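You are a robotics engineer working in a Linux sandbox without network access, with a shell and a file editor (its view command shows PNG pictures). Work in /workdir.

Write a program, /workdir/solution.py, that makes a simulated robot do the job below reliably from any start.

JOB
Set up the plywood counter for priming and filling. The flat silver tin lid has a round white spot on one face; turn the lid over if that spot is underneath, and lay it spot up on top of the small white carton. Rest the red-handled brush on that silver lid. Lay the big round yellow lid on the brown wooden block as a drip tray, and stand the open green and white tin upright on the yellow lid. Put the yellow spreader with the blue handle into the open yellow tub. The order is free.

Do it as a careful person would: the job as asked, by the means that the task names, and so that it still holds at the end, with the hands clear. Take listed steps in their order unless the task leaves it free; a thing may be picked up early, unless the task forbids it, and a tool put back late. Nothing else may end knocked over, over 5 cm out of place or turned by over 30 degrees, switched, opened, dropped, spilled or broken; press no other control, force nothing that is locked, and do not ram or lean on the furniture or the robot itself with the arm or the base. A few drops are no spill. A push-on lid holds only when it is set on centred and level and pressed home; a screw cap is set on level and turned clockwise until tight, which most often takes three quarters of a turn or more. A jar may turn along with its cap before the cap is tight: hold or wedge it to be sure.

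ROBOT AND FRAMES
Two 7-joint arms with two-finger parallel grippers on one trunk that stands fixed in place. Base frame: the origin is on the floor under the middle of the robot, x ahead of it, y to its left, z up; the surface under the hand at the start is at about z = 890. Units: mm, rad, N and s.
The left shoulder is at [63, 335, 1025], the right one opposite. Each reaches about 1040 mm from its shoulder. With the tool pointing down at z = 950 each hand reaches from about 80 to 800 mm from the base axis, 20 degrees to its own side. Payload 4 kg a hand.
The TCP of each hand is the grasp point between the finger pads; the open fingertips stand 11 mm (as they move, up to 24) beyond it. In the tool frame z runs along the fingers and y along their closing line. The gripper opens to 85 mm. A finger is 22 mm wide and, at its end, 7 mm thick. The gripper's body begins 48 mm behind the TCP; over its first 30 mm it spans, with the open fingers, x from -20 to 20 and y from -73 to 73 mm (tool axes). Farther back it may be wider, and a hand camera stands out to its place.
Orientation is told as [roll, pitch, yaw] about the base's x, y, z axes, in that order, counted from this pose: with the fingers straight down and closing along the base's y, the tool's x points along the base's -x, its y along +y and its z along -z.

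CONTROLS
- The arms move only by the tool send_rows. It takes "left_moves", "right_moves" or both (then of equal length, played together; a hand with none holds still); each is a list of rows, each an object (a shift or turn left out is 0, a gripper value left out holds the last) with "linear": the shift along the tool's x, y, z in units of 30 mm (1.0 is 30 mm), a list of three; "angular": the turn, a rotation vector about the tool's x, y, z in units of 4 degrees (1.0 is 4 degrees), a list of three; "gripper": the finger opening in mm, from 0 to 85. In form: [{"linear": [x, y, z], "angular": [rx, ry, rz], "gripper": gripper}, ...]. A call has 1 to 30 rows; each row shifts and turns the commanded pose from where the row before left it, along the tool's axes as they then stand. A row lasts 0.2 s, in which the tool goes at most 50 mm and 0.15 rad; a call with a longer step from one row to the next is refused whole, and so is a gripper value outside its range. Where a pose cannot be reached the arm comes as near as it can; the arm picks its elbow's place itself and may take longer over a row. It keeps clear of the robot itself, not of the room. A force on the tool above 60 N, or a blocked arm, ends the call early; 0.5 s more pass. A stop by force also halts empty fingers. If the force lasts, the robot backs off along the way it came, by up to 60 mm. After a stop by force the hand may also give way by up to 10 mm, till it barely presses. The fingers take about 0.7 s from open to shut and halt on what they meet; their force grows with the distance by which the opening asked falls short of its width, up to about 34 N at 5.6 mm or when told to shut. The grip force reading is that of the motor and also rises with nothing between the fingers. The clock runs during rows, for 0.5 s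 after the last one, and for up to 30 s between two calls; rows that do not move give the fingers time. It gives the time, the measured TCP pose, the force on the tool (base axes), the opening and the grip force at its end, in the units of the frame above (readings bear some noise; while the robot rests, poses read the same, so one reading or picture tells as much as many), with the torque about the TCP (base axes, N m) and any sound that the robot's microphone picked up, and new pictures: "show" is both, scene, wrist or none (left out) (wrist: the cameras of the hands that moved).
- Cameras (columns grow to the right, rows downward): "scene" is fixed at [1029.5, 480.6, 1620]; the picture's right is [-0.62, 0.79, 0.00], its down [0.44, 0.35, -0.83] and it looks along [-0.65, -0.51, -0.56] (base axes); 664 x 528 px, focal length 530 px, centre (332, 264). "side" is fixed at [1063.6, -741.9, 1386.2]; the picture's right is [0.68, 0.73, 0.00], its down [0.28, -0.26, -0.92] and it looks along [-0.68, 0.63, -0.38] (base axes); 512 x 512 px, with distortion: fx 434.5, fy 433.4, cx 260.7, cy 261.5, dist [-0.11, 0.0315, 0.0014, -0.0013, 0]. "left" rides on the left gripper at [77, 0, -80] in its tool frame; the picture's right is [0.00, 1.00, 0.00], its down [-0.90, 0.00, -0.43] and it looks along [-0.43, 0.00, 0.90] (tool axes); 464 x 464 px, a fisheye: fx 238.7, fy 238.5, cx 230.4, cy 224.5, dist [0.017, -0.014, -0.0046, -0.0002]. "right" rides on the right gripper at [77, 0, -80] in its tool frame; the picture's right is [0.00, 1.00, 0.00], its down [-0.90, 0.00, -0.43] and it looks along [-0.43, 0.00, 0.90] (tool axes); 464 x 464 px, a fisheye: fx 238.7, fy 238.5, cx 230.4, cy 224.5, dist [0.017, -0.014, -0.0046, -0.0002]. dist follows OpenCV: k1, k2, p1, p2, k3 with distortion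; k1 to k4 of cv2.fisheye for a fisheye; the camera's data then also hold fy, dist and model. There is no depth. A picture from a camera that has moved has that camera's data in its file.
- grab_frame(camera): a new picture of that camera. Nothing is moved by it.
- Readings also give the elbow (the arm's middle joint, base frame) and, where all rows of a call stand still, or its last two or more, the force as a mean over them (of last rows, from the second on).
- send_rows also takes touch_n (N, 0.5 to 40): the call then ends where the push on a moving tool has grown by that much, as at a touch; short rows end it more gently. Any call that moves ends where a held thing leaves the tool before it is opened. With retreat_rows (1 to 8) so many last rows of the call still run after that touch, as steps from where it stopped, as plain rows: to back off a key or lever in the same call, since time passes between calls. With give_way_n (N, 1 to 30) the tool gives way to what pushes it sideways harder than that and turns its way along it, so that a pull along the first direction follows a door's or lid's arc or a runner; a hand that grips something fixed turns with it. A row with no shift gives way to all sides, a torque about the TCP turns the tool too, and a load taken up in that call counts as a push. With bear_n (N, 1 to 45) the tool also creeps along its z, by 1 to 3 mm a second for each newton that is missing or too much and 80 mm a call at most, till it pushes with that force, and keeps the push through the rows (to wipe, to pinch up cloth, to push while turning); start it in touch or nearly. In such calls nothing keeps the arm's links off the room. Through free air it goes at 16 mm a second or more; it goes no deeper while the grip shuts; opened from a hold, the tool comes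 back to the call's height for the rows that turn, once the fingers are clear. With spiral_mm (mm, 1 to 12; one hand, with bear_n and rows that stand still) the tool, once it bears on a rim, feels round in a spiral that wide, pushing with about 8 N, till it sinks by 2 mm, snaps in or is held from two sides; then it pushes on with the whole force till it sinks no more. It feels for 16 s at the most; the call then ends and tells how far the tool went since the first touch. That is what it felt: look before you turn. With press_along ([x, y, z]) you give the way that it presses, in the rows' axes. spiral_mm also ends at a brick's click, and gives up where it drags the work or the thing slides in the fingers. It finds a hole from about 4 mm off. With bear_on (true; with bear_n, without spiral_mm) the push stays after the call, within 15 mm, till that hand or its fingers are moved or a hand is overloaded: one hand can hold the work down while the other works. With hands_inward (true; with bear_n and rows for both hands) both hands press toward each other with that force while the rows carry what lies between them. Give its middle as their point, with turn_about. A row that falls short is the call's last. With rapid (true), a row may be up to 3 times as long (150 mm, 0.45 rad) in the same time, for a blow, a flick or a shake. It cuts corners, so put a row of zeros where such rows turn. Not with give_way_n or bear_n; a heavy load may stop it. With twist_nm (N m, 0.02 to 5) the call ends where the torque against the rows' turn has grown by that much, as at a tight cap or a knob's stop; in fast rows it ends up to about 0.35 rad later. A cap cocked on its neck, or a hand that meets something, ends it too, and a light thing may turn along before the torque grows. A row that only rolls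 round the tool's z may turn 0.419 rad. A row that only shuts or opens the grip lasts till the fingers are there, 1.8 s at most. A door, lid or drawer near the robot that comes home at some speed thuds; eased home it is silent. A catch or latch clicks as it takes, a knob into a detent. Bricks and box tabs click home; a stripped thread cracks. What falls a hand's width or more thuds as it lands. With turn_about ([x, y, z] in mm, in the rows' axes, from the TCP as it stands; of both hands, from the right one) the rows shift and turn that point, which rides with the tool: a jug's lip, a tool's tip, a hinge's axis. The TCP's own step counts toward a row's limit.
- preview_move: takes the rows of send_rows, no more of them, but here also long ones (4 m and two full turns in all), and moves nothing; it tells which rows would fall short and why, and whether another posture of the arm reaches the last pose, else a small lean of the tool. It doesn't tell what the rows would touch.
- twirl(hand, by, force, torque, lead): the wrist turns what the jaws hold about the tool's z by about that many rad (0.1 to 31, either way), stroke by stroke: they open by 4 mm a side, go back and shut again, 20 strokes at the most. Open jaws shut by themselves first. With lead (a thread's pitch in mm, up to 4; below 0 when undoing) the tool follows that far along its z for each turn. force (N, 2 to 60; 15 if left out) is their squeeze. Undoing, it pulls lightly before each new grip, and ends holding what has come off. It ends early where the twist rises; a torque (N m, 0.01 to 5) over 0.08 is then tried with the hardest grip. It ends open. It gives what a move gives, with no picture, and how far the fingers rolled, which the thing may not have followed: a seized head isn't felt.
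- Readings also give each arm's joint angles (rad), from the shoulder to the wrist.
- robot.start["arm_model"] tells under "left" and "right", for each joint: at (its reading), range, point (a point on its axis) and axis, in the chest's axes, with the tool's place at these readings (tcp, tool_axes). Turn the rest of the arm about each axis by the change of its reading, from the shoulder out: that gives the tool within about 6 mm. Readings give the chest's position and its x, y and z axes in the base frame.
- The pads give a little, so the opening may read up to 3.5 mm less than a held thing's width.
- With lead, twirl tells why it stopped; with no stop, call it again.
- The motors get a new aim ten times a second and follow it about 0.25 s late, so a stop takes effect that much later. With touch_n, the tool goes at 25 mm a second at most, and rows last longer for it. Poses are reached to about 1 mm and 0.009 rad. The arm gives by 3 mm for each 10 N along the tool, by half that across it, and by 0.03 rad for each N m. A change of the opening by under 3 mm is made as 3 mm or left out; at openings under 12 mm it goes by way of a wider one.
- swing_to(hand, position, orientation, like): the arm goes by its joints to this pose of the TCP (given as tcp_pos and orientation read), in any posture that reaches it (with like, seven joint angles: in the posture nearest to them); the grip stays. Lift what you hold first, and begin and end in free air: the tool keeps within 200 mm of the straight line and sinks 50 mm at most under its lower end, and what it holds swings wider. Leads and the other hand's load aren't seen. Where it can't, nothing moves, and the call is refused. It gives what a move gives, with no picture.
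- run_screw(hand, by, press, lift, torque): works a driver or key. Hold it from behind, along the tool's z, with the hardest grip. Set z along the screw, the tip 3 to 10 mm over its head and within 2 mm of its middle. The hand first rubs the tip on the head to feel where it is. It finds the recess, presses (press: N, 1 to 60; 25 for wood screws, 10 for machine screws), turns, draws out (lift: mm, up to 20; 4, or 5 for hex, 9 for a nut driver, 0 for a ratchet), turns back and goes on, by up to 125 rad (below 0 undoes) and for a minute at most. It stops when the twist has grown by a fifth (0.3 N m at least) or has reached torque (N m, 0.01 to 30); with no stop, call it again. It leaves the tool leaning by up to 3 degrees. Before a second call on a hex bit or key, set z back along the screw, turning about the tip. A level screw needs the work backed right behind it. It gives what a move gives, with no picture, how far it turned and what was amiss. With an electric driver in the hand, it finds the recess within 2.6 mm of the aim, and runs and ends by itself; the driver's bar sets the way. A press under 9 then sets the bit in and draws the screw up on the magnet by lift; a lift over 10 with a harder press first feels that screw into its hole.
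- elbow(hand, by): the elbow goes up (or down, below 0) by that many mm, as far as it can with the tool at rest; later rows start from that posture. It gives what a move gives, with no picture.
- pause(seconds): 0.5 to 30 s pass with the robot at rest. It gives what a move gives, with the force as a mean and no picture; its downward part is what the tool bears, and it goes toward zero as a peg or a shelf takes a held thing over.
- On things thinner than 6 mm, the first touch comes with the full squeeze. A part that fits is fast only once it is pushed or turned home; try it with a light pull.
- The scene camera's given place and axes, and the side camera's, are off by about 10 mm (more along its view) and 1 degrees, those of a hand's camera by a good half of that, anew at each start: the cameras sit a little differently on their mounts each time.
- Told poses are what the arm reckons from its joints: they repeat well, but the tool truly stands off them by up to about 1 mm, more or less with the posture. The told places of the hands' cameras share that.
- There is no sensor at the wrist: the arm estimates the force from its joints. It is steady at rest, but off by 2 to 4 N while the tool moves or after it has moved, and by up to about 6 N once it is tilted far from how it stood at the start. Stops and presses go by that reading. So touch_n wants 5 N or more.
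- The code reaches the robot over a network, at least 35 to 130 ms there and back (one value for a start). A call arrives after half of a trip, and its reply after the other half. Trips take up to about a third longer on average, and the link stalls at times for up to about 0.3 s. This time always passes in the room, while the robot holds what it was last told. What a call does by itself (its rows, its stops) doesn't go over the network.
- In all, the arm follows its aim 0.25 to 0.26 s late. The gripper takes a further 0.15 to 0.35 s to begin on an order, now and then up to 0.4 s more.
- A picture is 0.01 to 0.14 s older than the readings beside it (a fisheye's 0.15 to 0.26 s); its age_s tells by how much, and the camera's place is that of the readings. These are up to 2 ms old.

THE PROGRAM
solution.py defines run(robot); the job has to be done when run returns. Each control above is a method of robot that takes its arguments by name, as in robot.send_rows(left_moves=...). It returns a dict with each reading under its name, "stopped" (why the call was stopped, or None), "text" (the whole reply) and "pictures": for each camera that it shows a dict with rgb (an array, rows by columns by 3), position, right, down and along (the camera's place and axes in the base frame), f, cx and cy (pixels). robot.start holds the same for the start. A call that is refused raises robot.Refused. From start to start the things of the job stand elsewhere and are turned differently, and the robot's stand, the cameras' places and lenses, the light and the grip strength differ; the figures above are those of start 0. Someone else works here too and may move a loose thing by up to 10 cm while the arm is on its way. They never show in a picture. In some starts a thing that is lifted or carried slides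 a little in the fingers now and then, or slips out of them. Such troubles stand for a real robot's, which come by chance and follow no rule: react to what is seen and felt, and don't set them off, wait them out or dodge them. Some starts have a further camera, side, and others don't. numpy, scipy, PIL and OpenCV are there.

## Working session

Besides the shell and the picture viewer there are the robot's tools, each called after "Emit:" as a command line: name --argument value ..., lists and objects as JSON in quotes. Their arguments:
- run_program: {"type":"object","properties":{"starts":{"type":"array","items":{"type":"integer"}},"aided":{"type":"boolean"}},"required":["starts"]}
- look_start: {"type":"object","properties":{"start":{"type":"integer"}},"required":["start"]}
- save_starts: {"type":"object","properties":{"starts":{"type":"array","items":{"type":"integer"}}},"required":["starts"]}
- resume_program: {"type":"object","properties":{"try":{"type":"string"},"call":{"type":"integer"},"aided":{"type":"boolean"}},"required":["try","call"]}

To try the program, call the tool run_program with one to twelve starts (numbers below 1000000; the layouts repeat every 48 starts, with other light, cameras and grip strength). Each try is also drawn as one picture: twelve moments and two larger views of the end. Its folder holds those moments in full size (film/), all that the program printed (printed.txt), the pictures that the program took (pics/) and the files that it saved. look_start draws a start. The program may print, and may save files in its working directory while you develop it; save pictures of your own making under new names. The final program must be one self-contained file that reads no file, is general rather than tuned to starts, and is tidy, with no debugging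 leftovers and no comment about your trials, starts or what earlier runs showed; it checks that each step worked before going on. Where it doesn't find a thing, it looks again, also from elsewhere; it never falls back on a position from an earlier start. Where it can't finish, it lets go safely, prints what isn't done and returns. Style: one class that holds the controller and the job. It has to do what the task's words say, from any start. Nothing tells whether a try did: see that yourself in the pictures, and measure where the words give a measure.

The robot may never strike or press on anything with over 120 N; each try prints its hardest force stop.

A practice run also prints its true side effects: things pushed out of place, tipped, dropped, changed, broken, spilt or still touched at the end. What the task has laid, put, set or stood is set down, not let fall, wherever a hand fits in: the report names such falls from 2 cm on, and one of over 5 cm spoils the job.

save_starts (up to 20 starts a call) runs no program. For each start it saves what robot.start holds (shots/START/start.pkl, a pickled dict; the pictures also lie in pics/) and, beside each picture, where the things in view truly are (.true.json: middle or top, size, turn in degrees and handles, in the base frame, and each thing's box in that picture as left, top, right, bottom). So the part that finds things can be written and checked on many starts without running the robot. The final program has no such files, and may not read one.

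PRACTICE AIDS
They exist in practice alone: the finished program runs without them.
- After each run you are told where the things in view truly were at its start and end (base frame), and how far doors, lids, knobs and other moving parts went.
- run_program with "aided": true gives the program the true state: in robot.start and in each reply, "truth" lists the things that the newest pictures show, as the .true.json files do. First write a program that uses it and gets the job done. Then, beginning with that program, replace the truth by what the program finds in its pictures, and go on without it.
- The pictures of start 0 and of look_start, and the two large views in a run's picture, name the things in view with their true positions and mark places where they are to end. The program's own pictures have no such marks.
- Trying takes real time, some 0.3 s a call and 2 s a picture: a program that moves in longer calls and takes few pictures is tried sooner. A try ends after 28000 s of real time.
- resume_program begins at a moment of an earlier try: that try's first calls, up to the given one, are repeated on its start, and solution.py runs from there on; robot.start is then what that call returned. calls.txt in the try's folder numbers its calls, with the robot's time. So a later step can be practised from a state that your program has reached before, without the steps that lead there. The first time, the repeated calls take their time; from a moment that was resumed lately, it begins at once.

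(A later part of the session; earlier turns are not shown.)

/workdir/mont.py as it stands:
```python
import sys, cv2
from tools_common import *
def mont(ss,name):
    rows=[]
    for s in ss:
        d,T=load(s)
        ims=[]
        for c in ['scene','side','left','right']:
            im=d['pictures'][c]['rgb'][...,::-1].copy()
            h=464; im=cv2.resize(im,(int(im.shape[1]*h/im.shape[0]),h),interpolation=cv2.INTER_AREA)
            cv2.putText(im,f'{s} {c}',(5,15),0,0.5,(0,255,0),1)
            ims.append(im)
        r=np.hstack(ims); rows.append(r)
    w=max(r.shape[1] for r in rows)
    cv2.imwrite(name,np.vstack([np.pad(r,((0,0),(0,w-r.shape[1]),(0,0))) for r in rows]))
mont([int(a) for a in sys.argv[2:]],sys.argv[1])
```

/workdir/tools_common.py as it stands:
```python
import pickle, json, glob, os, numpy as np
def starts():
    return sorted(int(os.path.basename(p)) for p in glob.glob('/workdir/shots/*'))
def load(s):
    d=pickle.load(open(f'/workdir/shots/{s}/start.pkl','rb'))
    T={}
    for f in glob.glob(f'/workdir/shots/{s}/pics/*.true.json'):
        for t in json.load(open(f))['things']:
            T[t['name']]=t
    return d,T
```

View /workdir/v/a.png

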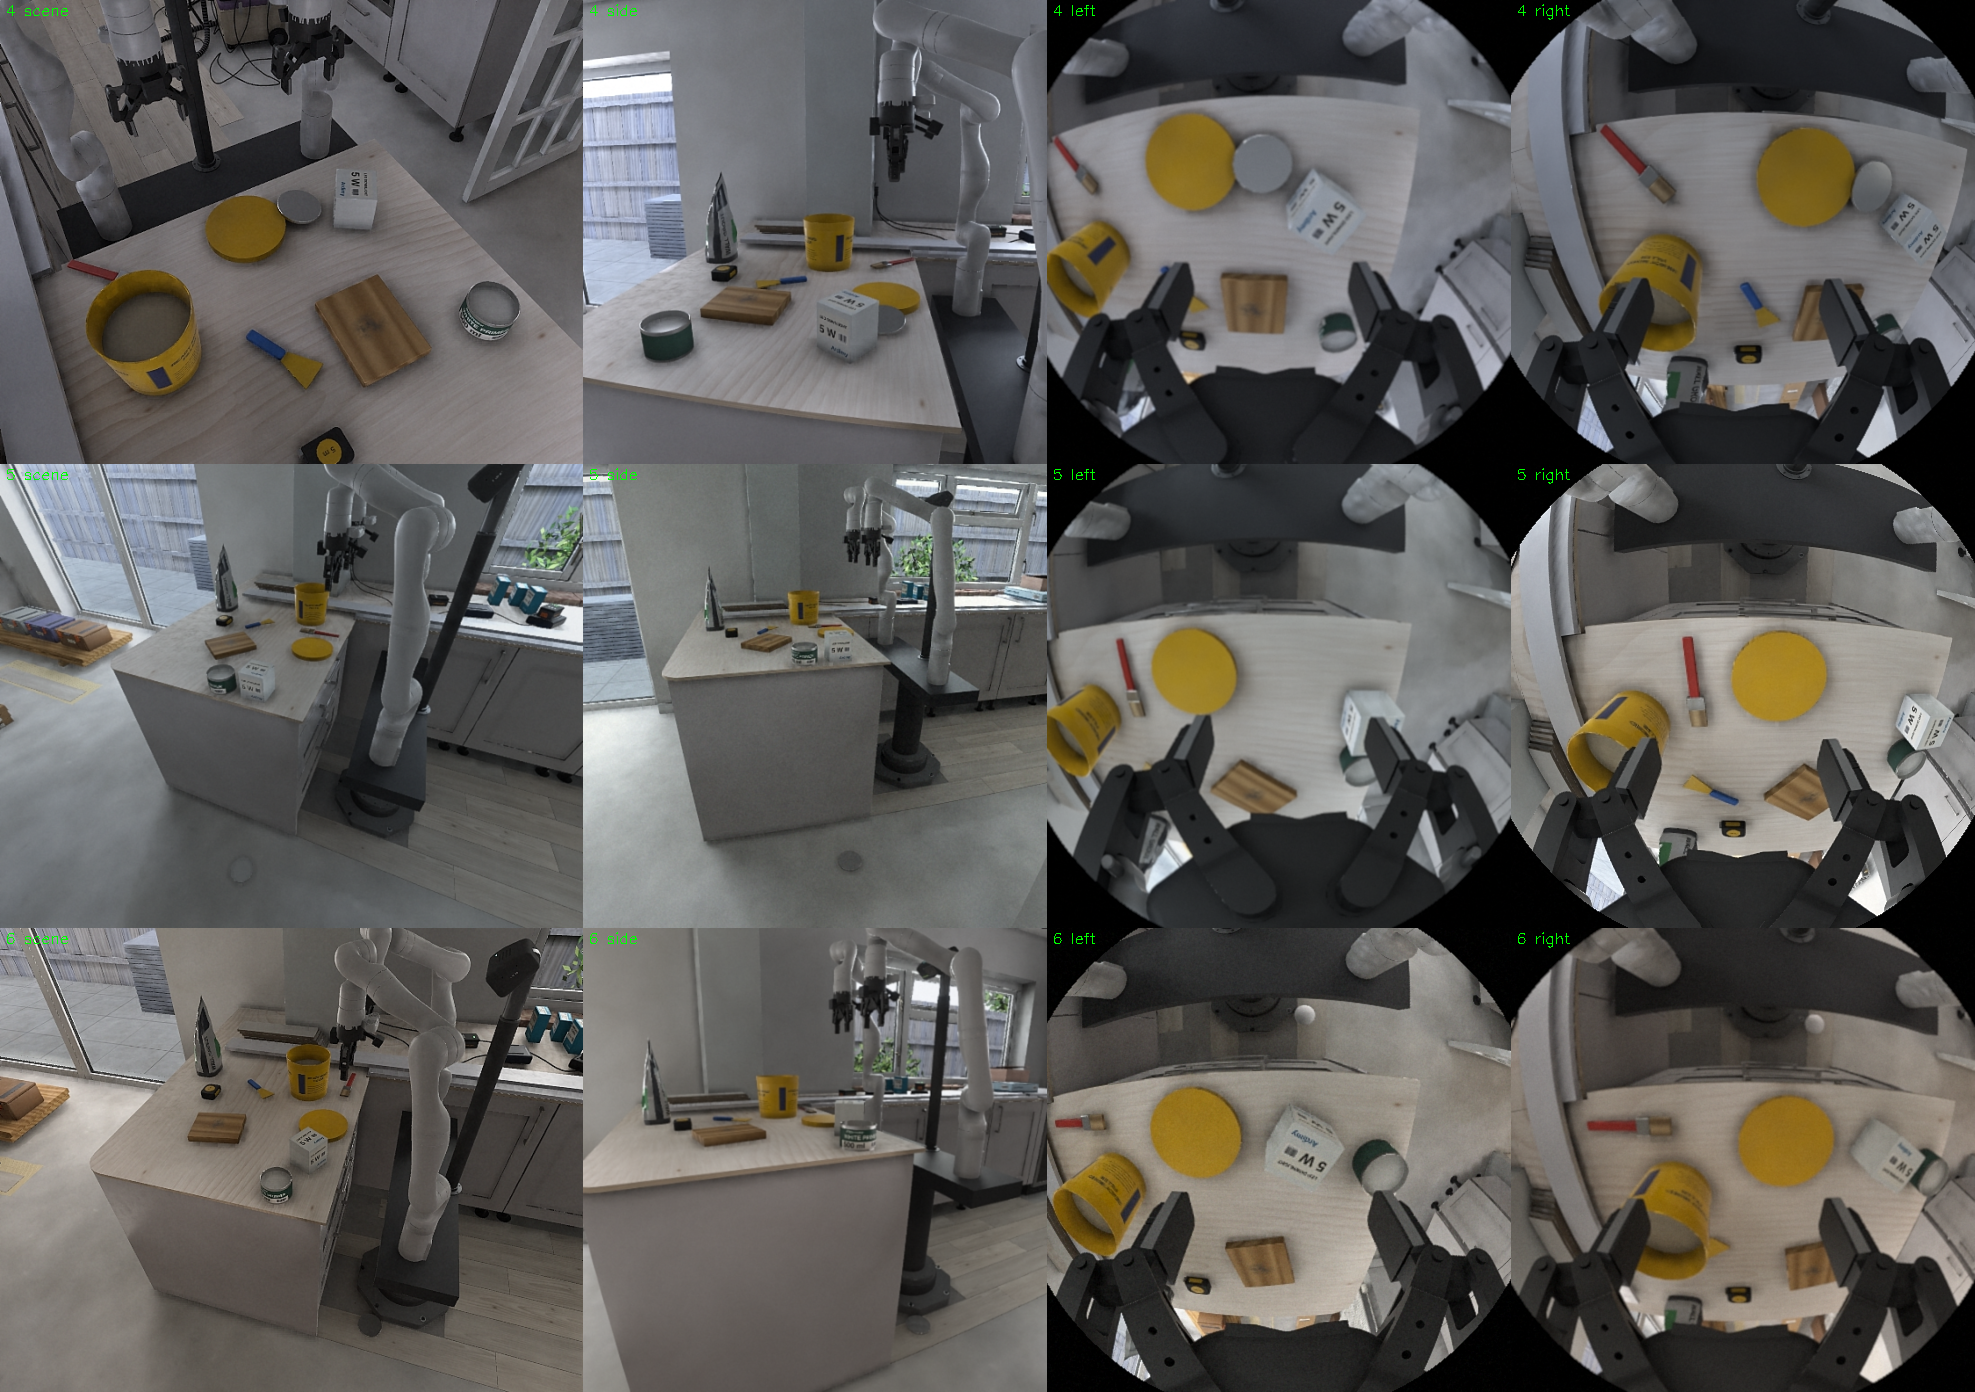

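View /workdir/v/b.png

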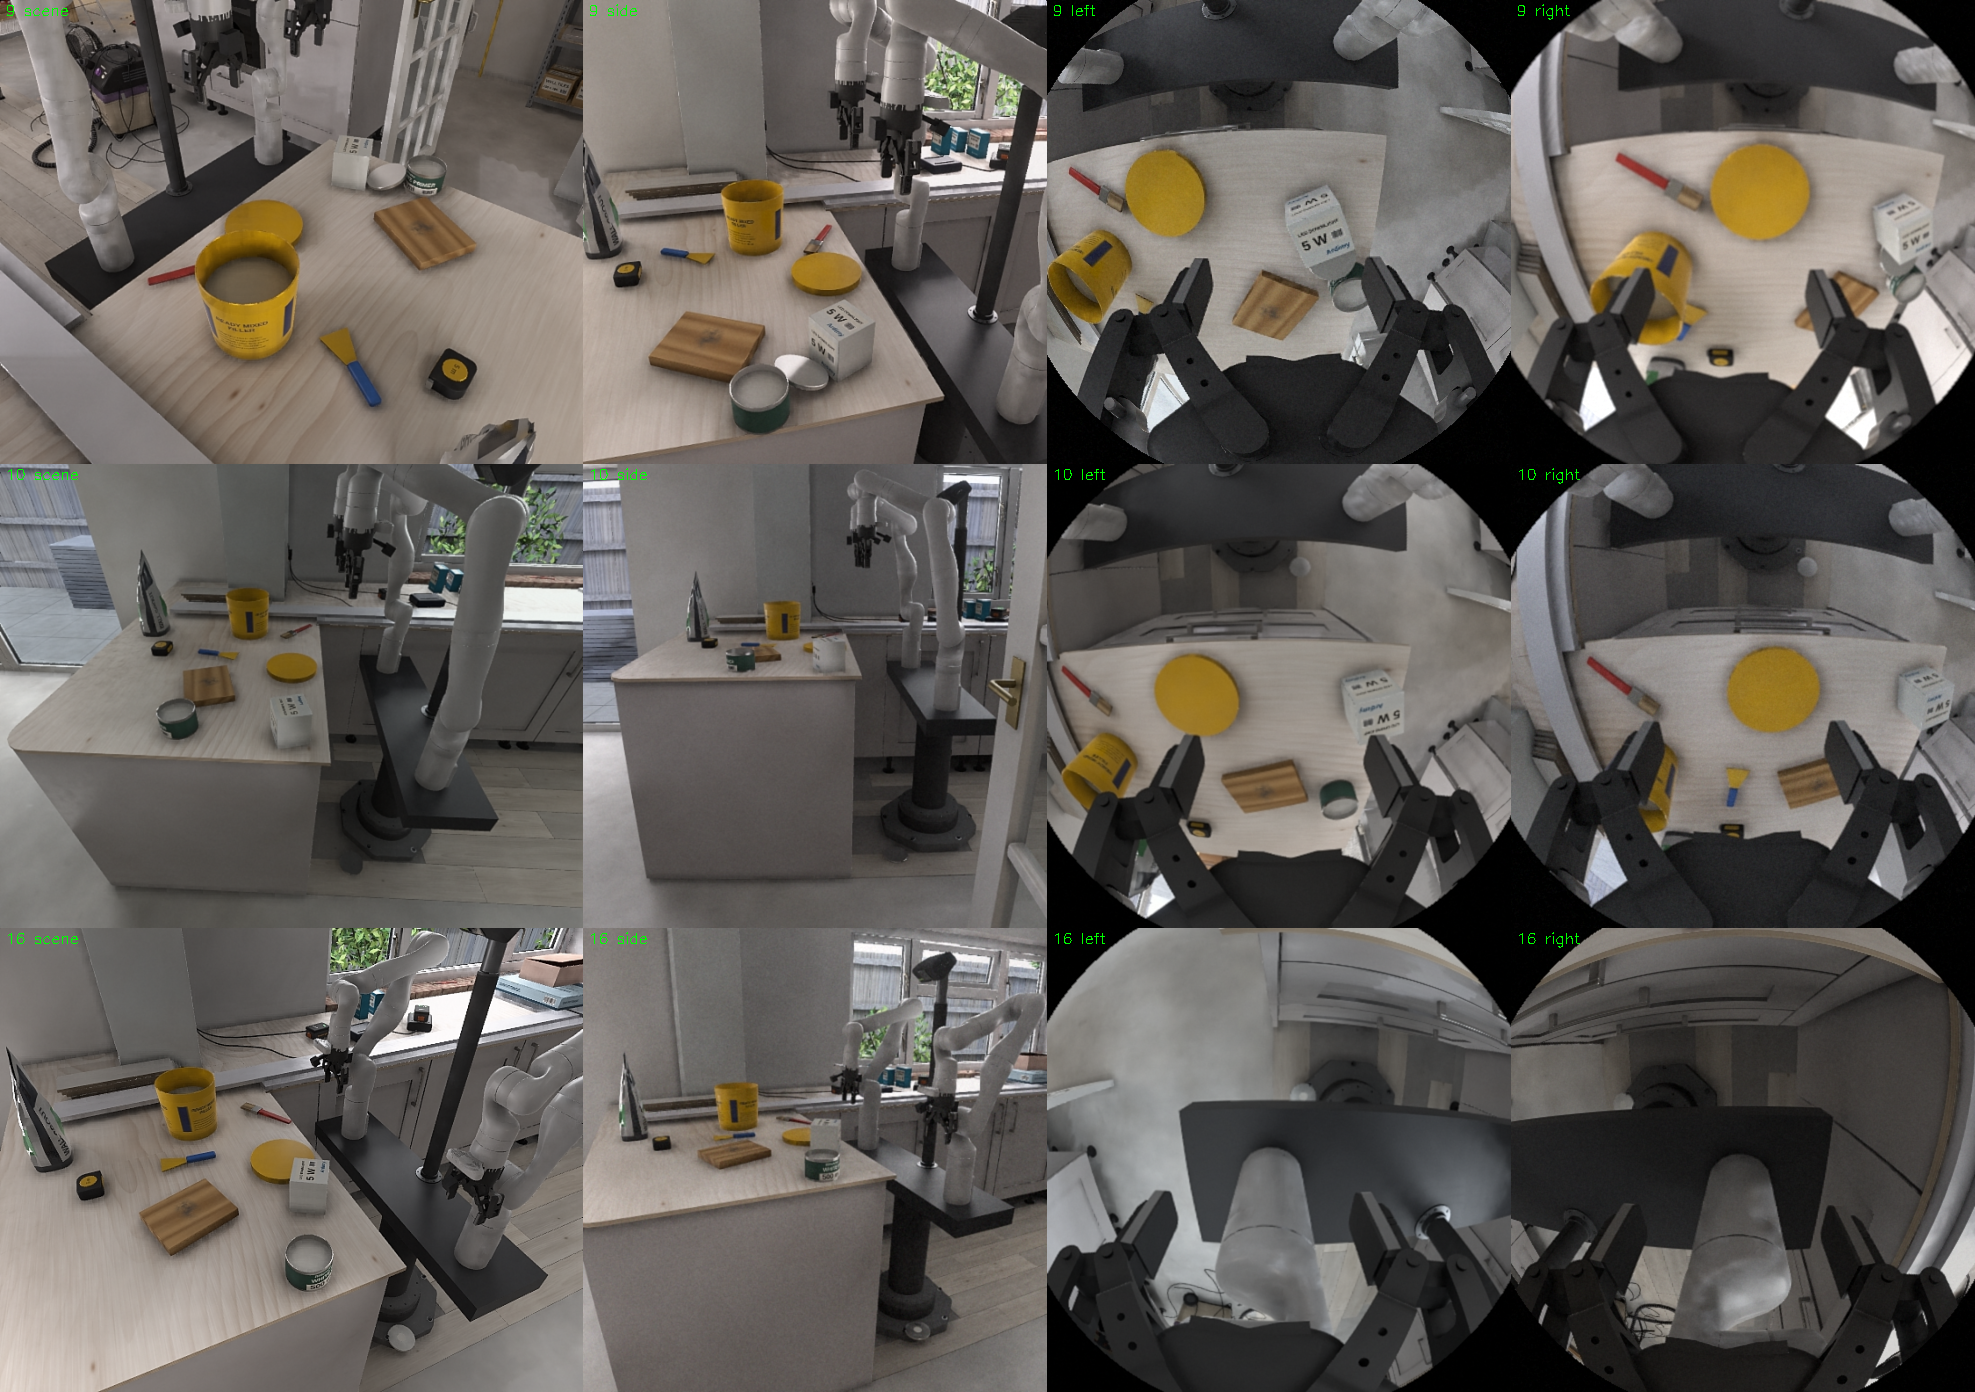

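Emit:
save_starts --starts '[36,37,38,39,40,41,42,43,44,45,46,47,48,53,66,54]'

```text
shots/36: start.pkl, pics/000_scene.true.json, pics/000_right.true.json, pics/000_left.true.json, pics/000_side.true.json
shots/37: start.pkl, pics/000_scene.true.json, pics/000_right.true.json, pics/000_left.true.json, pics/000_side.true.json
shots/38: start.pkl, pics/000_scene.true.json, pics/000_right.true.json, pics/000_left.true.json, pics/000_side.true.json
shots/39: start.pkl, pics/000_scene.true.json, pics/000_right.true.json, pics/000_left.true.json, pics/000_side.true.json
start 40: the simulator could not run this start; take another
start 41: the simulator could not run this start; take another
start 42: the simulator could not run this start; take another
shots/43: start.pkl, pics/000_scene.true.json, pics/000_right.true.json, pics/000_left.true.json, pics/000_side.true.json
shots/44: start.pkl, pics/000_scene.true.json, pics/000_right.true.json, pics/000_left.true.json, pics/000_side.true.json
shots/45: start.pkl, pics/000_scene.true.json, pics/000_right.true.json, pics/000_left.true.json, pics/000_side.true.json
shots/46: start.pkl, pics/000_scene.true.json, pics/000_right.true.json, pics/000_left.true.json, pics/000_side.true.json
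shots/47: start.pkl, pics/000_scene.true.json, pics/000_right.true.json, pics/000_left.true.json, pics/000_side.true.json
shots/48: start.pkl, pics/000_scene.true.json, pics/000_right.true.json, pics/000_left.true.json, pics/000_side.true.json
shots/53: start.pkl, pics/000_scene.true.json, pics/000_right.true.json, pics/000_left.true.json, pics/000_side.true.json
start 66: the simulator could not run this start; take another
shots/54: start.pkl, pics/000_scene.true.json, pics/000_right.true.json, pics/000_left.true.json, pics/000_side.true.json
```

```bash
cd /workdir; python3 -c "
from tools_common import *
for s in starts():
    if s<36: continue
    d,T=load(s)
    print(s,list(d['pictures']),d['left_tcp_pos'],d['right_tcp_pos'])
    print('    ',[(n[:14],[int(v) for v in t['centre']],t['tilt']) for n,t in T.items()])
"; python3 mont.py v/a.png 8 13 27
```

```text
36 ['scene', 'right', 'left', 'side'] [363.7, 96.0, 1259.1] [335.7, -168.7, 1259.8]
     [('primer tin lid', [734, 270, 894], 180), ('downlight box', [732, 137, 945], 0), ('filler tub lid', [460, -100, 906], 0), ('oak worktop of', [752, -43, 903], 0), ('primer tin', [896, 311, 925], 0), ('plastic spread', [861, -305, 898], 0), ('yellow filler ', [644, -377, 979], 0), ('paint brush', [410, -319, 896], 1)]
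37 ['scene', 'right', 'left', 'side'] [362.2, 101.4, 1259.4] [328.5, -183.1, 1259.0]
     [('primer tin lid', [669, 190, 894], 180), ('downlight box', [782, 259, 945], 0), ('filler tub lid', [510, -50, 906], 0), ('oak worktop of', [856, -85, 903], 0), ('primer tin', [959, 241, 925], 0), ('plastic spread', [609, -233, 898], 0), ('yellow filler ', [883, -373, 979], 0), ('paint brush', [475, -330, 896], 1)]
38 ['scene', 'right', 'left', 'side'] [352.6, 130.5, 1258.5] [359.2, -111.1, 1258.4]
     [('primer tin lid', [382, 625, 4], 180), ('downlight box', [436, 318, 945], 0), ('filler tub lid', [460, -50, 906], 0), ('oak worktop of', [738, 30, 903], 0), ('primer tin', [623, 343, 925], 0), ('plastic spread', [813, -285, 898], 0), ('yellow filler ', [610, -378, 979], 0), ('paint brush', [414, -336, 896], 1)]
39 ['scene', 'right', 'left', 'side'] [338.6, 163.7, 1259.3] [351.4, -134.2, 1259.2]
     [('primer tin lid', [574, 308, 919], 153), ('downlight box', [485, 350, 945], 0), ('filler tub lid', [460, -50, 906], 0), ('oak worktop of', [856, 63, 903], 0), ('primer tin', [670, 268, 925], 0), ('plastic spread', [710, -173, 898], 0), ('yellow filler ', [603, -348, 979], 0), ('paint brush', [421, -347, 896], 1)]
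43 ['scene', 'right', 'left', 'side'] [362.6, 100.5, 1259.7] [316.6, -203.5, 1280.1]
     [('primer tin lid', [581, 141, 894], 180), ('downlight box', [497, 75, 945], 0), ('filler tub lid', [310, -100, 906], 0), ('oak worktop of', [728, 56, 903], 0), ('primer tin', [595, 251, 925], 0), ('plastic spread', [688, -405, 898], 0), ('yellow filler ', [475, -344, 979], 0), ('paint brush', [274, -340, 896], 1)]
44 ['scene', 'right', 'left', 'side'] [360.9, 105.8, 1258.7] [338.5, -163.7, 1259.4]
     [('primer tin lid', [612, 297, 894], 180), ('downlight box', [478, 295, 945], 0), ('filler tub lid', [460, -100, 906], 0), ('oak worktop of', [911, 71, 903], 0), ('primer tin', [626, 138, 925], 0), ('plastic spread', [830, -195, 898], 0), ('yellow filler ', [679, -399, 979], 0), ('paint brush', [436, -411, 896], 1)]
45 ['scene', 'right', 'left', 'side'] [348.6, 141.9, 1259.5] [341.9, -155.7, 1259.2]
     [('primer tin lid', [408, 357, 894], 180), ('downlight box', [467, 238, 945], 0), ('filler tub lid', [410, -50, 906], 0), ('oak worktop of', [684, 116, 903], 0), ('primer tin', [690, 351, 925], 0), ('plastic spread', [641, -160, 898], 0), ('yellow filler ', [562, -355, 979], 0), ('paint brush', [346, -374, 896], 1)]
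46 ['scene', 'right', 'left', 'side'] [360.5, 108.1, 1259.1] [316.3, -204.0, 1259.2]
     [('primer tin lid', [513, 219, 894], 180), ('downlight box', [386, 148, 945], 0), ('filler tub lid', [460, -100, 906], 0), ('oak worktop of', [685, -13, 903], 0), ('primer tin', [916, 216, 925], 0), ('plastic spread', [733, -167, 898], 0), ('yellow filler ', [733, -401, 979], 0), ('paint brush', [479, -391, 896], 1)]
47 ['scene', 'right', 'left', 'side'] [343.5, 153.9, 1259.1] [348.7, -141.5, 1259.1]
     [('primer tin lid', [453, 260, 894], 180), ('downlight box', [486, 131, 945], 0), ('filler tub lid', [410, -50, 906], 0), ('oak worktop of', [822, 38, 903], 0), ('primer tin', [718, 285, 925], 0), ('plastic spread', [692, -174, 898], 0), ('yellow filler ', [522, -378, 979], 0), ('paint brush', [370, -272, 896], 1)]
48 ['scene', 'right', 'left', 'side'] [354.5, 125.4, 1259.1] [320.0, -197.3, 1259.4]
     [('primer tin lid', [360, 173, 894], 180), ('downlight box', [390, 318, 945], 0), ('filler tub lid', [310, -100, 906], 0), ('oak worktop of', [579, -48, 903], 0), ('primer tin', [628, 254, 925], 0), ('plastic spread', [673, -356, 898], 0), ('yellow filler ', [457, -387, 979], 0), ('paint brush', [282, -430, 896], 1)]
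53 ['scene', 'right', 'left', 'side'] [326.1, 187.5, 1258.9] [343.9, -151.8, 1258.8]
     [('primer tin lid', [549, 642, 4], 180), ('downlight box', [547, 331, 945], 0), ('filler tub lid', [460, -50, 906], 0), ('oak worktop of', [827, 66, 903], 0), ('primer tin', [691, 348, 925], 0), ('plastic spread', [814, -206, 898], 0), ('yellow filler ', [576, -375, 979], 0), ('paint brush', [477, -227, 896], 1)]
54 ['scene', 'right', 'left', 'side'] [348.2, 143.9, 1258.9] [340.1, -162.2, 1259.7]
     [('primer tin lid', [130, 269, 7], 180), ('downlight box', [465, 160, 945], 0), ('filler tub lid', [460, -50, 906], 0), ('oak worktop of', [861, 74, 903], 0), ('primer tin', [527, 333, 925], 0), ('plastic spread', [807, -246, 898], 0), ('yellow filler ', [586, -292, 979], 0), ('paint brush', [418, -382, 896], 1)]
```

View /workdir/v/a.png

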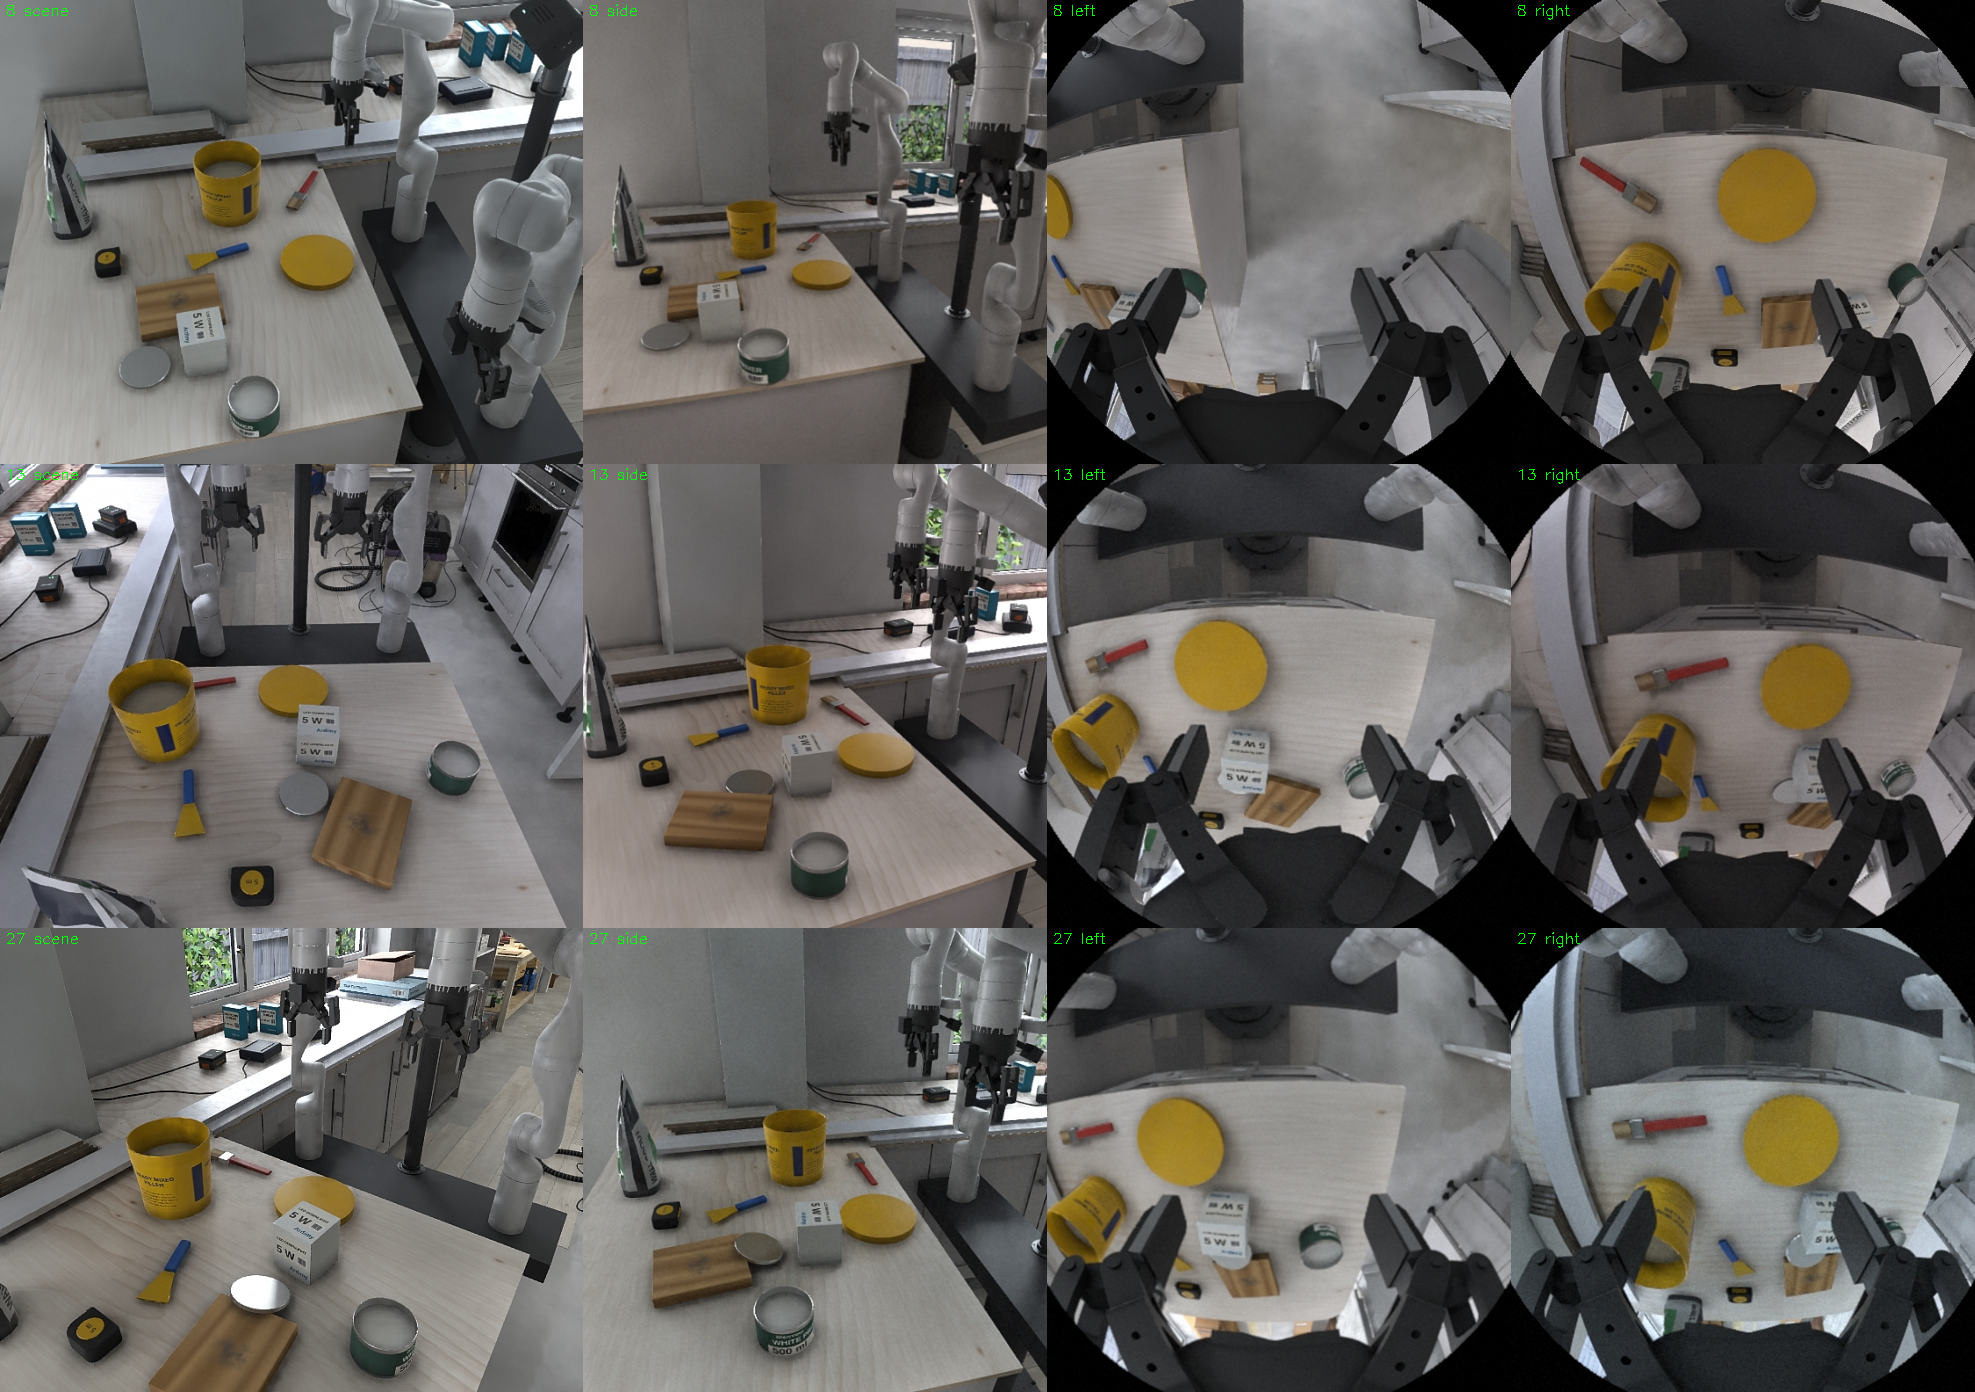

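```bash
cd /workdir
cat > base.py <<'E'
import numpy as np, cv2, pickle
from scipy.spatial.transform import Rotation as Rot
R0=np.diag([-1.,1,-1]); Z=np.array([0,0,1.])
def unit(v):
    v=np.asarray(v,float); return v/np.linalg.norm(v)
def frame(z,y):
    z=unit(z); y=np.asarray(y,float); y=unit(y-z*(y@z)); return np.column_stack([np.cross(y,z),y,z])
def aim(heading,dip,roll=0.):
    h=np.radians(heading); d=np.radians(dip)
    z=np.array([np.cos(h)*np.cos(d),np.sin(h)*np.cos(d),-np.sin(d)])
    y=np.array([-np.sin(h),np.cos(h),0])
    return frame(z,y)@Rot.from_rotvec([0,0,np.radians(roll)]).as_matrix()
class B:
    def __init__(s,robot):
        s.r=robot; s.last=robot.start; s.n=0
        s.T={t['name']:t for t in robot.start.get('truth',[])} if isinstance(robot.start.get('truth',[]),list) else {}
    def upd(s,o):
        s.last=o
        for t in o.get('truth',[]) or []: s.T[t['name']]=t
        return o
    def pose(s,h):
        return np.array(s.last[h+'_tcp_pos']),Rot.from_euler('xyz',s.last[h+'_orientation']).as_matrix()@R0
    def rows(s,h,p,R=None,step=40,rs=0.12,grip=None):
        p0,Ra=s.pose(h); R=Ra if R is None else R; p=np.asarray(p,float)
        w=Rot.from_matrix(Ra.T@R).as_rotvec()
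        n=max(1,int(np.ceil(max(np.linalg.norm(p-p0)/step,np.linalg.norm(w)/rs))))
        out=[]
        for i in range(n):
            Ri=Ra@Rot.from_rotvec(w*i/n).as_matrix()
            row={'linear':(Ri.T@(p-p0)/n/30).tolist(),'angular':(np.degrees(w)/n/4).tolist()}
            if grip is not None: row['gripper']=grip
            out.append(row)
        return out
    def move(s,h,p,R=None,step=40,rs=0.12,grip=None,**k):
        rows=s.rows(h,p,R,step,rs,grip)
        for i in range(0,len(rows),30):
            o=s.upd(s.r.send_rows(**{h+'_moves':rows[i:i+30]},**k))
            if o['stopped']: break
        s.say(h,'move',p)
        return o
    def grip(s,h,w,**k):
        o=s.upd(s.r.send_rows(**{h+'_moves':[{'gripper':w}]},**k)); s.say(h,'grip',w); return o
    def swing(s,h,p,R,like=None):
        k={} if like is None else {'like':list(map(float,like))}
        o=s.upd(s.r.swing_to(hand=h,position=list(map(float,p)),orientation=Rot.from_matrix(R@R0.T).as_euler('xyz').tolist(),**k)); s.say(h,'swing',p); return o
    def say(s,h,w,p):
        o=s.last
        print(f"{o['t']:.1f}",h,w,np.round(p,0),'->',o[h+'_tcp_pos'],'F',o[h+'_contact_force'],'w',o[h+'_width'],o[h+'_finger_force'],'q',np.round(o[h+'_joint angles'],2).tolist(),o['stopped'] or '')
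    def pic(s,c):
        o=s.r.grab_frame(camera=c)
        for t in o.get('truth',[]) or []: s.T[t['name']]=t
        return o
E
cat > exp.py <<'E'
def run(robot):
    b=B(robot); T=b.T
    print(robot.start.keys()); print(robot.start['truth'])
    C=lambda n:np.array(T[n]['centre'])
    y=C('filler tub lid'); l=C('primer tin lid'); tin=C('primer tin'); tub=C('yellow filler tub')
    b.move('right',[tub[0]-40,tub[1],1130],aim(0,90)); o=b.pic('right'); print(o.keys()); print(o['text'])
    sp=C('plastic spreader')
    b.move('right',[sp[0],sp[1],1130],aim(0,90))
    b.move('right',[sp[0]+20,sp[1]+10,990],aim(0,90)); b.pic('right')
    b.move('right',[sp[0],sp[1],1130],aim(0,90))
    br=C('paint brush')
    b.move('right',[br[0]-30,br[1]+100,1130],aim(0,90)); b.pic('right')
    b.move('right',[300,-300,1250],aim(0,90))
    b.move('left',[tin[0]-20,tin[1],1020],aim(0,90)); b.pic('left')
    b.move('left',[l[0],l[1]-10,1100],aim(0,90))
    b.move('left',[l[0]+10,l[1]-10,930],aim(0,90)); b.pic('left')
    b.move('left',[l[0],l[1]-10,1100],aim(0,90))
    # low look at the yellow lid, camera below
    b.move('left',[y[0],y[1]+150,1000],aim(0,90))
    b.move('left',[y[0],y[1]+130,960],aim(-90,45)); b.pic('left'); b.pic('scene'); b.pic('side')
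    b.move('left',[y[0],y[1]+130,1100],aim(-90,90))
    b.grip('left',0)
    b.move('left',[y[0],y[1],960],aim(0,90))
    o=b.move('left',[y[0],y[1],900],touch_n=6,step=5); print(o['text']); b.pic('left')
    b.move('left',[y[0]+130,y[1]+130,1000],aim(0,90))
    o=b.move('left',[y[0]+130,y[1]+130,890],touch_n=6,step=5); print(o['text'])
    b.move('left',[y[0]+130,y[1]+130,1050],aim(0,90))
    b.move('left',[tin[0],tin[1],1050],aim(0,90))
    o=b.move('left',[tin[0],tin[1],900],touch_n=6,step=5); print(o['text']); b.pic('scene')
    b.move('left',[tin[0],tin[1],1150],aim(0,90))
    b.grip('right',0)
    b.move('right',[tub[0],tub[1],1150],aim(0,90))
    o=b.move('right',[tub[0],tub[1],980],touch_n=6,step=5); print(o['text']); b.pic('scene')
    b.move('right',[tub[0],tub[1],1200],aim(0,90))
    print(robot.preview_move(right_moves=[{'linear':[-30,0,0]}]))
E
cat base.py exp.py > solution.py
```

```text
(no output)
```

Emit:
run_program --starts '[0]' --aided true

```text
start 0: the program ran to its end; ended at 74 s after 39 calls; force stops 0; side effects: none; picture: runs/004_start0/film.png
truly, at the start (base frame, mm): primer tin lid middle [360.0, 173.0, 894.0], turned -12.0 degrees; downlight box middle [390.0, 318.0, 945.0], turned -12.0 degrees; filler tub lid middle [310.0, -100.0, 906.0], turned -90.0 degrees; oak worktop offcut middle [579.0, -48.0, 903.0], turned 100.0 degrees; primer tin middle [628.0, 254.0, 925.0], turned -137.0 degrees; plastic spreader middle [673.0, -356.0, 898.0], turned 177.0 degrees; yellow filler tub middle [457.0, -387.0, 979.0], turned -75.0 degrees; paint brush middle [282.0, -430.0, 896.0], turned 101.0 degrees
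truly, at the end (base frame, mm): primer tin lid middle [360.0, 173.0, 894.0], turned -12.0 degrees; downlight box middle [390.0, 318.0, 945.0], turned -12.0 degrees; filler tub lid middle [310.0, -100.0, 907.0], turned -90.0 degrees; oak worktop offcut middle [579.0, -48.0, 903.0], turned 100.0 degrees; primer tin middle [628.0, 254.0, 925.0], turned -137.0 degrees; plastic spreader middle [673.0, -356.0, 898.0], turned 177.0 degrees; yellow filler tub middle [457.0, -387.0, 979.0], turned -75.0 degrees; paint brush middle [282.0, -430.0, 896.0], turned 101.0 degrees
truly, parts that move: peninsula top drawer slides from 0 (shut) to 410 (open) mm: 0 at the start, 0 to 0 on the way, 0 at the end; peninsula middle drawer slides from 0 (shut) to 410 (open) mm: 0 at the start, 0 to 0 on the way, 0 at the end
27, 1.7, 0.6, 1.3, 2.69] 
t: 71.6
left_tcp_pos: [627.7, 253.7, 1150.0]
left_orientation: [0.0, 0.002, 0.0]
left_contact_force: [-1.1, 1.1, 0.7]
left_moment: [-0.24, -0.17, 0.0]
left_width: 0.0
left_finger_force: 27.0
left_joint angles: [-0.044, 0.843, -1.04, 0.4, 0.813, 2.056, 2.794]
left_elbow: [370.0, 352.0, 1309.0]
right_tcp_pos: [457.2, -386.7, 980.3]
right_orientation: [0.002, 0.008, 0.004]
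right_contact_force: [1.1, 0.3, 2.0]
right_moment: [0.07, 0.31, 0.1]
right_width: 0.0
right_finger_force: 27.6
right_joint angles: [-0.942, 0.609, -1.272, 1.705, 0.6, 1.299, 2.688]
right_elbow: [190.9, -527.0, 1373.1]
right joints allow a turn about the tool's z of: [6.283, -0.873]
chest position: [-0.0, -0.1, 1024.7]
chest axes: [[1.0, 0.0, 0.0], [0.0, 1.0, 0.0], [0.0, 0.0, 1.0]]
74.2 right move [ 457. -387. 1200.] -> [455.2, -387.1, 1198.5] F [-0.3, 1.6, -0.4] w 0.0 27.5 q [-0.87, 0.46, -1.34, 1.09, 0.48, 1.89, 2.86] 
{'stopped': None, 'text': 'right hand would fall short: row 1 (row 1: joint 6, 7 at its end (1 is at the shoulder); short by 771.0 mm and 0.0 rad; no clear posture reaches the last pose from here)', 'right hand would fall short': 'row 1 (row 1: joint 6, 7 at its end (1 is at the shoulder); short by 771.0 mm and 0.0 rad; no clear posture reaches the last pose from here)', 'truth': [{'name': 'primer tin lid', 'centre': [360.0, 173.0, 894.0], 'size': [112.0, 112.0, 9.0], 'yaw': -12.0, 'tilt': 180, 'foot_top_z': [890.0, 899.0]}, {'name': 'downlight box', 'centre': [390.0, 318.0, 945.0], 'size': [95.0, 95.0, 110.0], 'yaw': -12.0, 'tilt': 0, 'foot_top_z': [890.0, 1000.0]}, {'name': 'filler tub lid', 'centre': [310.0, -100.0, 907.0], 'size': [194.0, 194.0, 9.0], 'yaw': -90.0, 'tilt': 0, 'foot_top_z': [902.0, 911.0]}, {'name': 'oak worktop offcut', 'centre': [579.0, -48.0, 903.0], 'size': [200.0, 160.0, 27.0], 'yaw': 100.0, 'tilt': 0, 'foot_top_z': [890.0, 917.0]}, {'name': 'primer tin', 'centre': [628.0, 254.0, 925.0], 'size': [104.0, 104.0, 70.0], 'yaw': -137.0, 'tilt': 0, 'foot_top_z': [890.0, 960.0]}, {'name': 'plastic spreader', 'centre': [673.0, -356.0, 898.0], 'size': [165.0, 64.0, 16.0], 'yaw': 177.0, 'tilt': 0, 'foot_top_z': [890.0, 906.0]}, {'name': 'yellow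 filler tub', 'centre': [457.0, -387.0, 979.0], 'size': [186.0, 181.0, 178.0], 'yaw': -75.0, 'tilt': 0, 'foot_top_z': [890.0, 1068.0]}, {'name': 'paint brush', 'centre': [282.0, -430.0, 896.0], 'size': [205.0, 38.0, 14.0], 'yaw': 101.0, 'tilt': 1, 'foot_top_z': [887.0, 906.0]}], 'pictures': {}}
```

```bash
cd /workdir; R=runs/004_start0; ls $R $R/pics | head -60; grep -E "^[0-9]+\.[0-9] |stopped" $R/printed.txt | cut -c1-170; cat > tile.py <<'E'
import sys, cv2, numpy as np, os
out=sys.argv[1]; cols=int(sys.argv[2]); h=int(sys.argv[3]); fs=sys.argv[4:]
ims=[]
for f in fs:
    im=cv2.imread(f); im=cv2.resize(im,(int(im.shape[1]*h/im.shape[0]),h),interpolation=cv2.INTER_CUBIC if h>im.shape[0] else cv2.INTER_AREA)
    cv2.putText(im,os.path.basename(f)[:-4],(5,15),0,0.5,(0,255,0),1); ims.append(im)
rows=[np.hstack(ims[i:i+cols]) for i in range(0,len(ims),cols)]
w=max(r.shape[1] for r in rows)
cv2.imwrite(out,np.vstack([np.pad(r,((0,0),(0,w-r.shape[1]),(0,0))) for r in rows]))
E
python3 tile.py v/a.png 3 600 $(ls $R/pics/*.png | grep -v 000_ | head -6)
```

```text
runs/004_start0:
calls.txt
film
film.png
pics
printed.txt
solution.py

runs/004_start0/pics:
000_left.json
000_left.png
000_right.json
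000_right.png
000_scene.json
000_scene.png
000_side.json
000_side.png
002_right.json
002_right.png
006_right.json
006_right.png
010_right.json
010_right.png
013_left.json
013_left.png
017_left.json
017_left.png
022_left.json
022_left.png
023_scene.json
023_scene.png
024_side.json
024_side.png
030_left.json
030_left.png
038_scene.json
038_scene.png
046_scene.json
046_scene.png
dict_keys(['stopped', 'text', 't', 'left_tcp_pos', 'left_orientation', 'left_contact_force', 'left_moment', 'left_width', 'left_finger_force', 'left_joint angles', 'left_
3.5 right move [ 417. -387. 1130.] -> [417.1, -386.6, 1130.8] F [-0.6, 0.0, -0.1] w 85.2 0.1 q [-1.03, 0.26, -1.13, 1.44, 0.23, 1.59, 3.06] 
dict_keys(['stopped', 'text', 'taken', 'truth', 'pictures'])
6.4 right move [ 673. -356. 1130.] -> [659.8, -357.6, 1129.2] F [-1.4, 0.2, -1.1] w 85.2 0.1 q [-0.13, 0.91, -0.8, 0.24, 0.7, 2.06, 3.08] 
7.9 right move [ 693. -346.  990.] -> [693.2, -346.2, 989.3] F [-0.6, 0.6, 1.3] w 85.2 0.1 q [-0.27, 0.97, -0.88, 0.7, 0.7, 1.66, 2.89] 
10.4 right move [ 673. -356. 1130.] -> [675.1, -354.6, 1109.8] F [1.0, 0.5, -0.5] w 85.2 0.1 q [-0.13, 0.96, -0.98, 0.23, 0.87, 2.04, 3.05] 
13.8 right move [ 252. -330. 1130.] -> [251.2, -332.1, 1130.4] F [-0.5, 0.2, -0.2] w 85.2 0.0 q [-1.78, 0.5, -2.39, 1.81, 0.34, 1.7, 2.52] 
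15.3 right move [ 300 -300 1250] -> [299.6, -300.3, 1249.8] F [-2.2, -0.5, 0.9] w 85.2 0.1 q [-1.62, 0.25, -2.13, 1.29, 0.23, 1.98, 2.71] 
17.9 left move [ 608.  254. 1020.] -> [607.9, 255.3, 1020.9] F [-3.5, -0.1, 1.8] w 85.2 0.0 q [0.13, 0.61, -0.01, 1.08, 0.0, 1.45, 3.01] 
20.0 left move [ 360.  163. 1100.] -> [359.2, 162.1, 1098.7] F [-0.7, 0.3, -0.1] w 85.2 0.0 q [0.36, 0.08, -0.16, 1.61, 0.02, 1.45, 2.62] 
21.6 left move [370. 163. 930.] -> [370.4, 162.4, 930.0] F [-2.0, -0.7, 0.1] w 85.2 0.1 q [0.4, 0.26, -0.12, 1.97, 0.04, 0.92, 2.61] 
23.2 left move [ 360.  163. 1100.] -> [360.0, 164.1, 1101.0] F [-2.1, 1.6, -2.6] w 85.2 0.1 q [0.37, 0.08, -0.14, 1.61, 0.01, 1.46, 2.63] 
24.9 left move [ 310.   50. 1000.] -> [309.6, 49.0, 999.0] F [-1.3, 1.1, 1.0] w 85.2 0.1 q [0.61, 0.23, -0.29, 1.77, 0.07, 1.16, 2.22] 
31.0 left move [310.  30. 960.] -> [310.7, 30.4, 960.0] F [-0.2, 0.9, -0.4] w 85.2 0.0 q [-0.55, 1.28, -1.95, 2.31, 1.34, 0.87, 2.8] 
33.3 left move [ 310.   30. 1100.] -> [309.4, 29.1, 1100.2] F [-1.2, 1.5, -1.0] w 85.2 0.1 q [0.06, 0.82, -1.85, 1.45, 0.82, 1.86, 2.98] 
35.5 left grip 0 -> [309.8, 29.5, 1100.3] F [-2.5, 0.0, -1.3] w 0.0 27.5 q [0.07, 0.82, -1.85, 1.44, 0.82, 1.86, 2.98] 
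38.8 left move [ 310. -100.  960.] -> [310.0, -100.1, 960.0] F [-0.7, 2.4, 2.1] w 0.0 26.8 q [0.44, 0.81, -1.19, 1.43, 0.76, 1.4, 1.5] 
41.0 left move [ 310. -100.  900.] -> [310.6, -100.0, 934.2] F [-1.2, 0.8, 1.9] w 0.0 23.8 q [0.44, 0.85, -1.18, 1.47, 0.79, 1.35, 1.47] stopped in row 8 (left hand): the
stopped in row 8 (left hand): the force on the tool changed by as much as was asked; the commanded pose now lies on the row's line, as far along as the tool got
42.6 left move [ 440.   30. 1000.] -> [439.8, 30.8, 1000.5] F [-2.0, -1.3, -0.1] w 0.0 27.2 q [0.02, 0.78, -1.3, 1.4, 0.75, 1.5, 1.87] 
47.1 left move [440.  30. 890.] -> [440.4, 30.1, 913.2] F [-2.7, 1.4, -0.2] w 0.0 27.1 q [0.03, 0.87, -1.21, 1.56, 0.84, 1.3, 1.79] stopped in row 20 (left hand): the for
stopped in row 20 (left hand): the force on the tool changed by as much as was asked; the commanded pose now lies on the row's line, as far along as the tool got
48.6 left move [ 440.   30. 1050.] -> [439.5, 29.7, 1050.3] F [-0.4, 0.7, -1.5] w 0.0 27.1 q [0.05, 0.74, -1.3, 1.27, 0.7, 1.62, 1.92] 
50.8 left move [ 628.  254. 1050.] -> [628.2, 254.2, 1049.5] F [-0.5, -1.4, -0.1] w 0.0 27.1 q [-0.26, 0.91, -1.25, 0.87, 0.86, 1.78, 2.57] 
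57.1 left move [628. 254. 900.] -> [628.3, 254.3, 917.2] F [-2.3, 0.9, 2.6] w 0.0 24.5 q [-0.35, 1.03, -1.22, 1.18, 0.94, 1.5, 2.43] stopped in row 29 (left hand): the fo
stopped in row 29 (left hand): the force on the tool changed by as much as was asked; the commanded pose now lies on the row's line, as far along as the tool got
59.4 left move [ 628.  254. 1150.] -> [627.1, 254.0, 1150.3] F [-2.7, -0.3, 1.7] w 0.0 27.4 q [-0.04, 0.84, -1.04, 0.4, 0.81, 2.05, 2.79] 
61.0 right grip 0 -> [299.6, -300.3, 1250.1] F [-1.2, 0.1, 0.2] w 0.0 27.4 q [-1.61, 0.25, -2.12, 1.29, 0.23, 1.98, 2.71] 
63.5 right move [ 457. -387. 1150.] -> [456.3, -387.1, 1151.0] F [-1.4, 0.6, 0.4] w 0.0 27.2 q [-0.94, 0.48, -1.37, 1.26, 0.48, 1.75, 2.83] 
71.6 right move [ 457. -387.  980.] -> [457.2, -386.7, 980.3] F [1.1, 0.3, 2.0] w 0.0 27.6 q [-0.94, 0.61, -1.27, 1.7, 0.6, 1.3, 2.69] 
74.2 right move [ 457. -387. 1200.] -> [455.2, -387.1, 1198.5] F [-0.3, 1.6, -0.4] w 0.0 27.5 q [-0.87, 0.46, -1.34, 1.09, 0.48, 1.89, 2.86] 
{'stopped': None, 'text': 'right hand would fall short: row 1 (row 1: joint 6, 7 at its end (1 is at the shoulder); short by 771.0 mm and 0.0 rad; no clear posture reache
```

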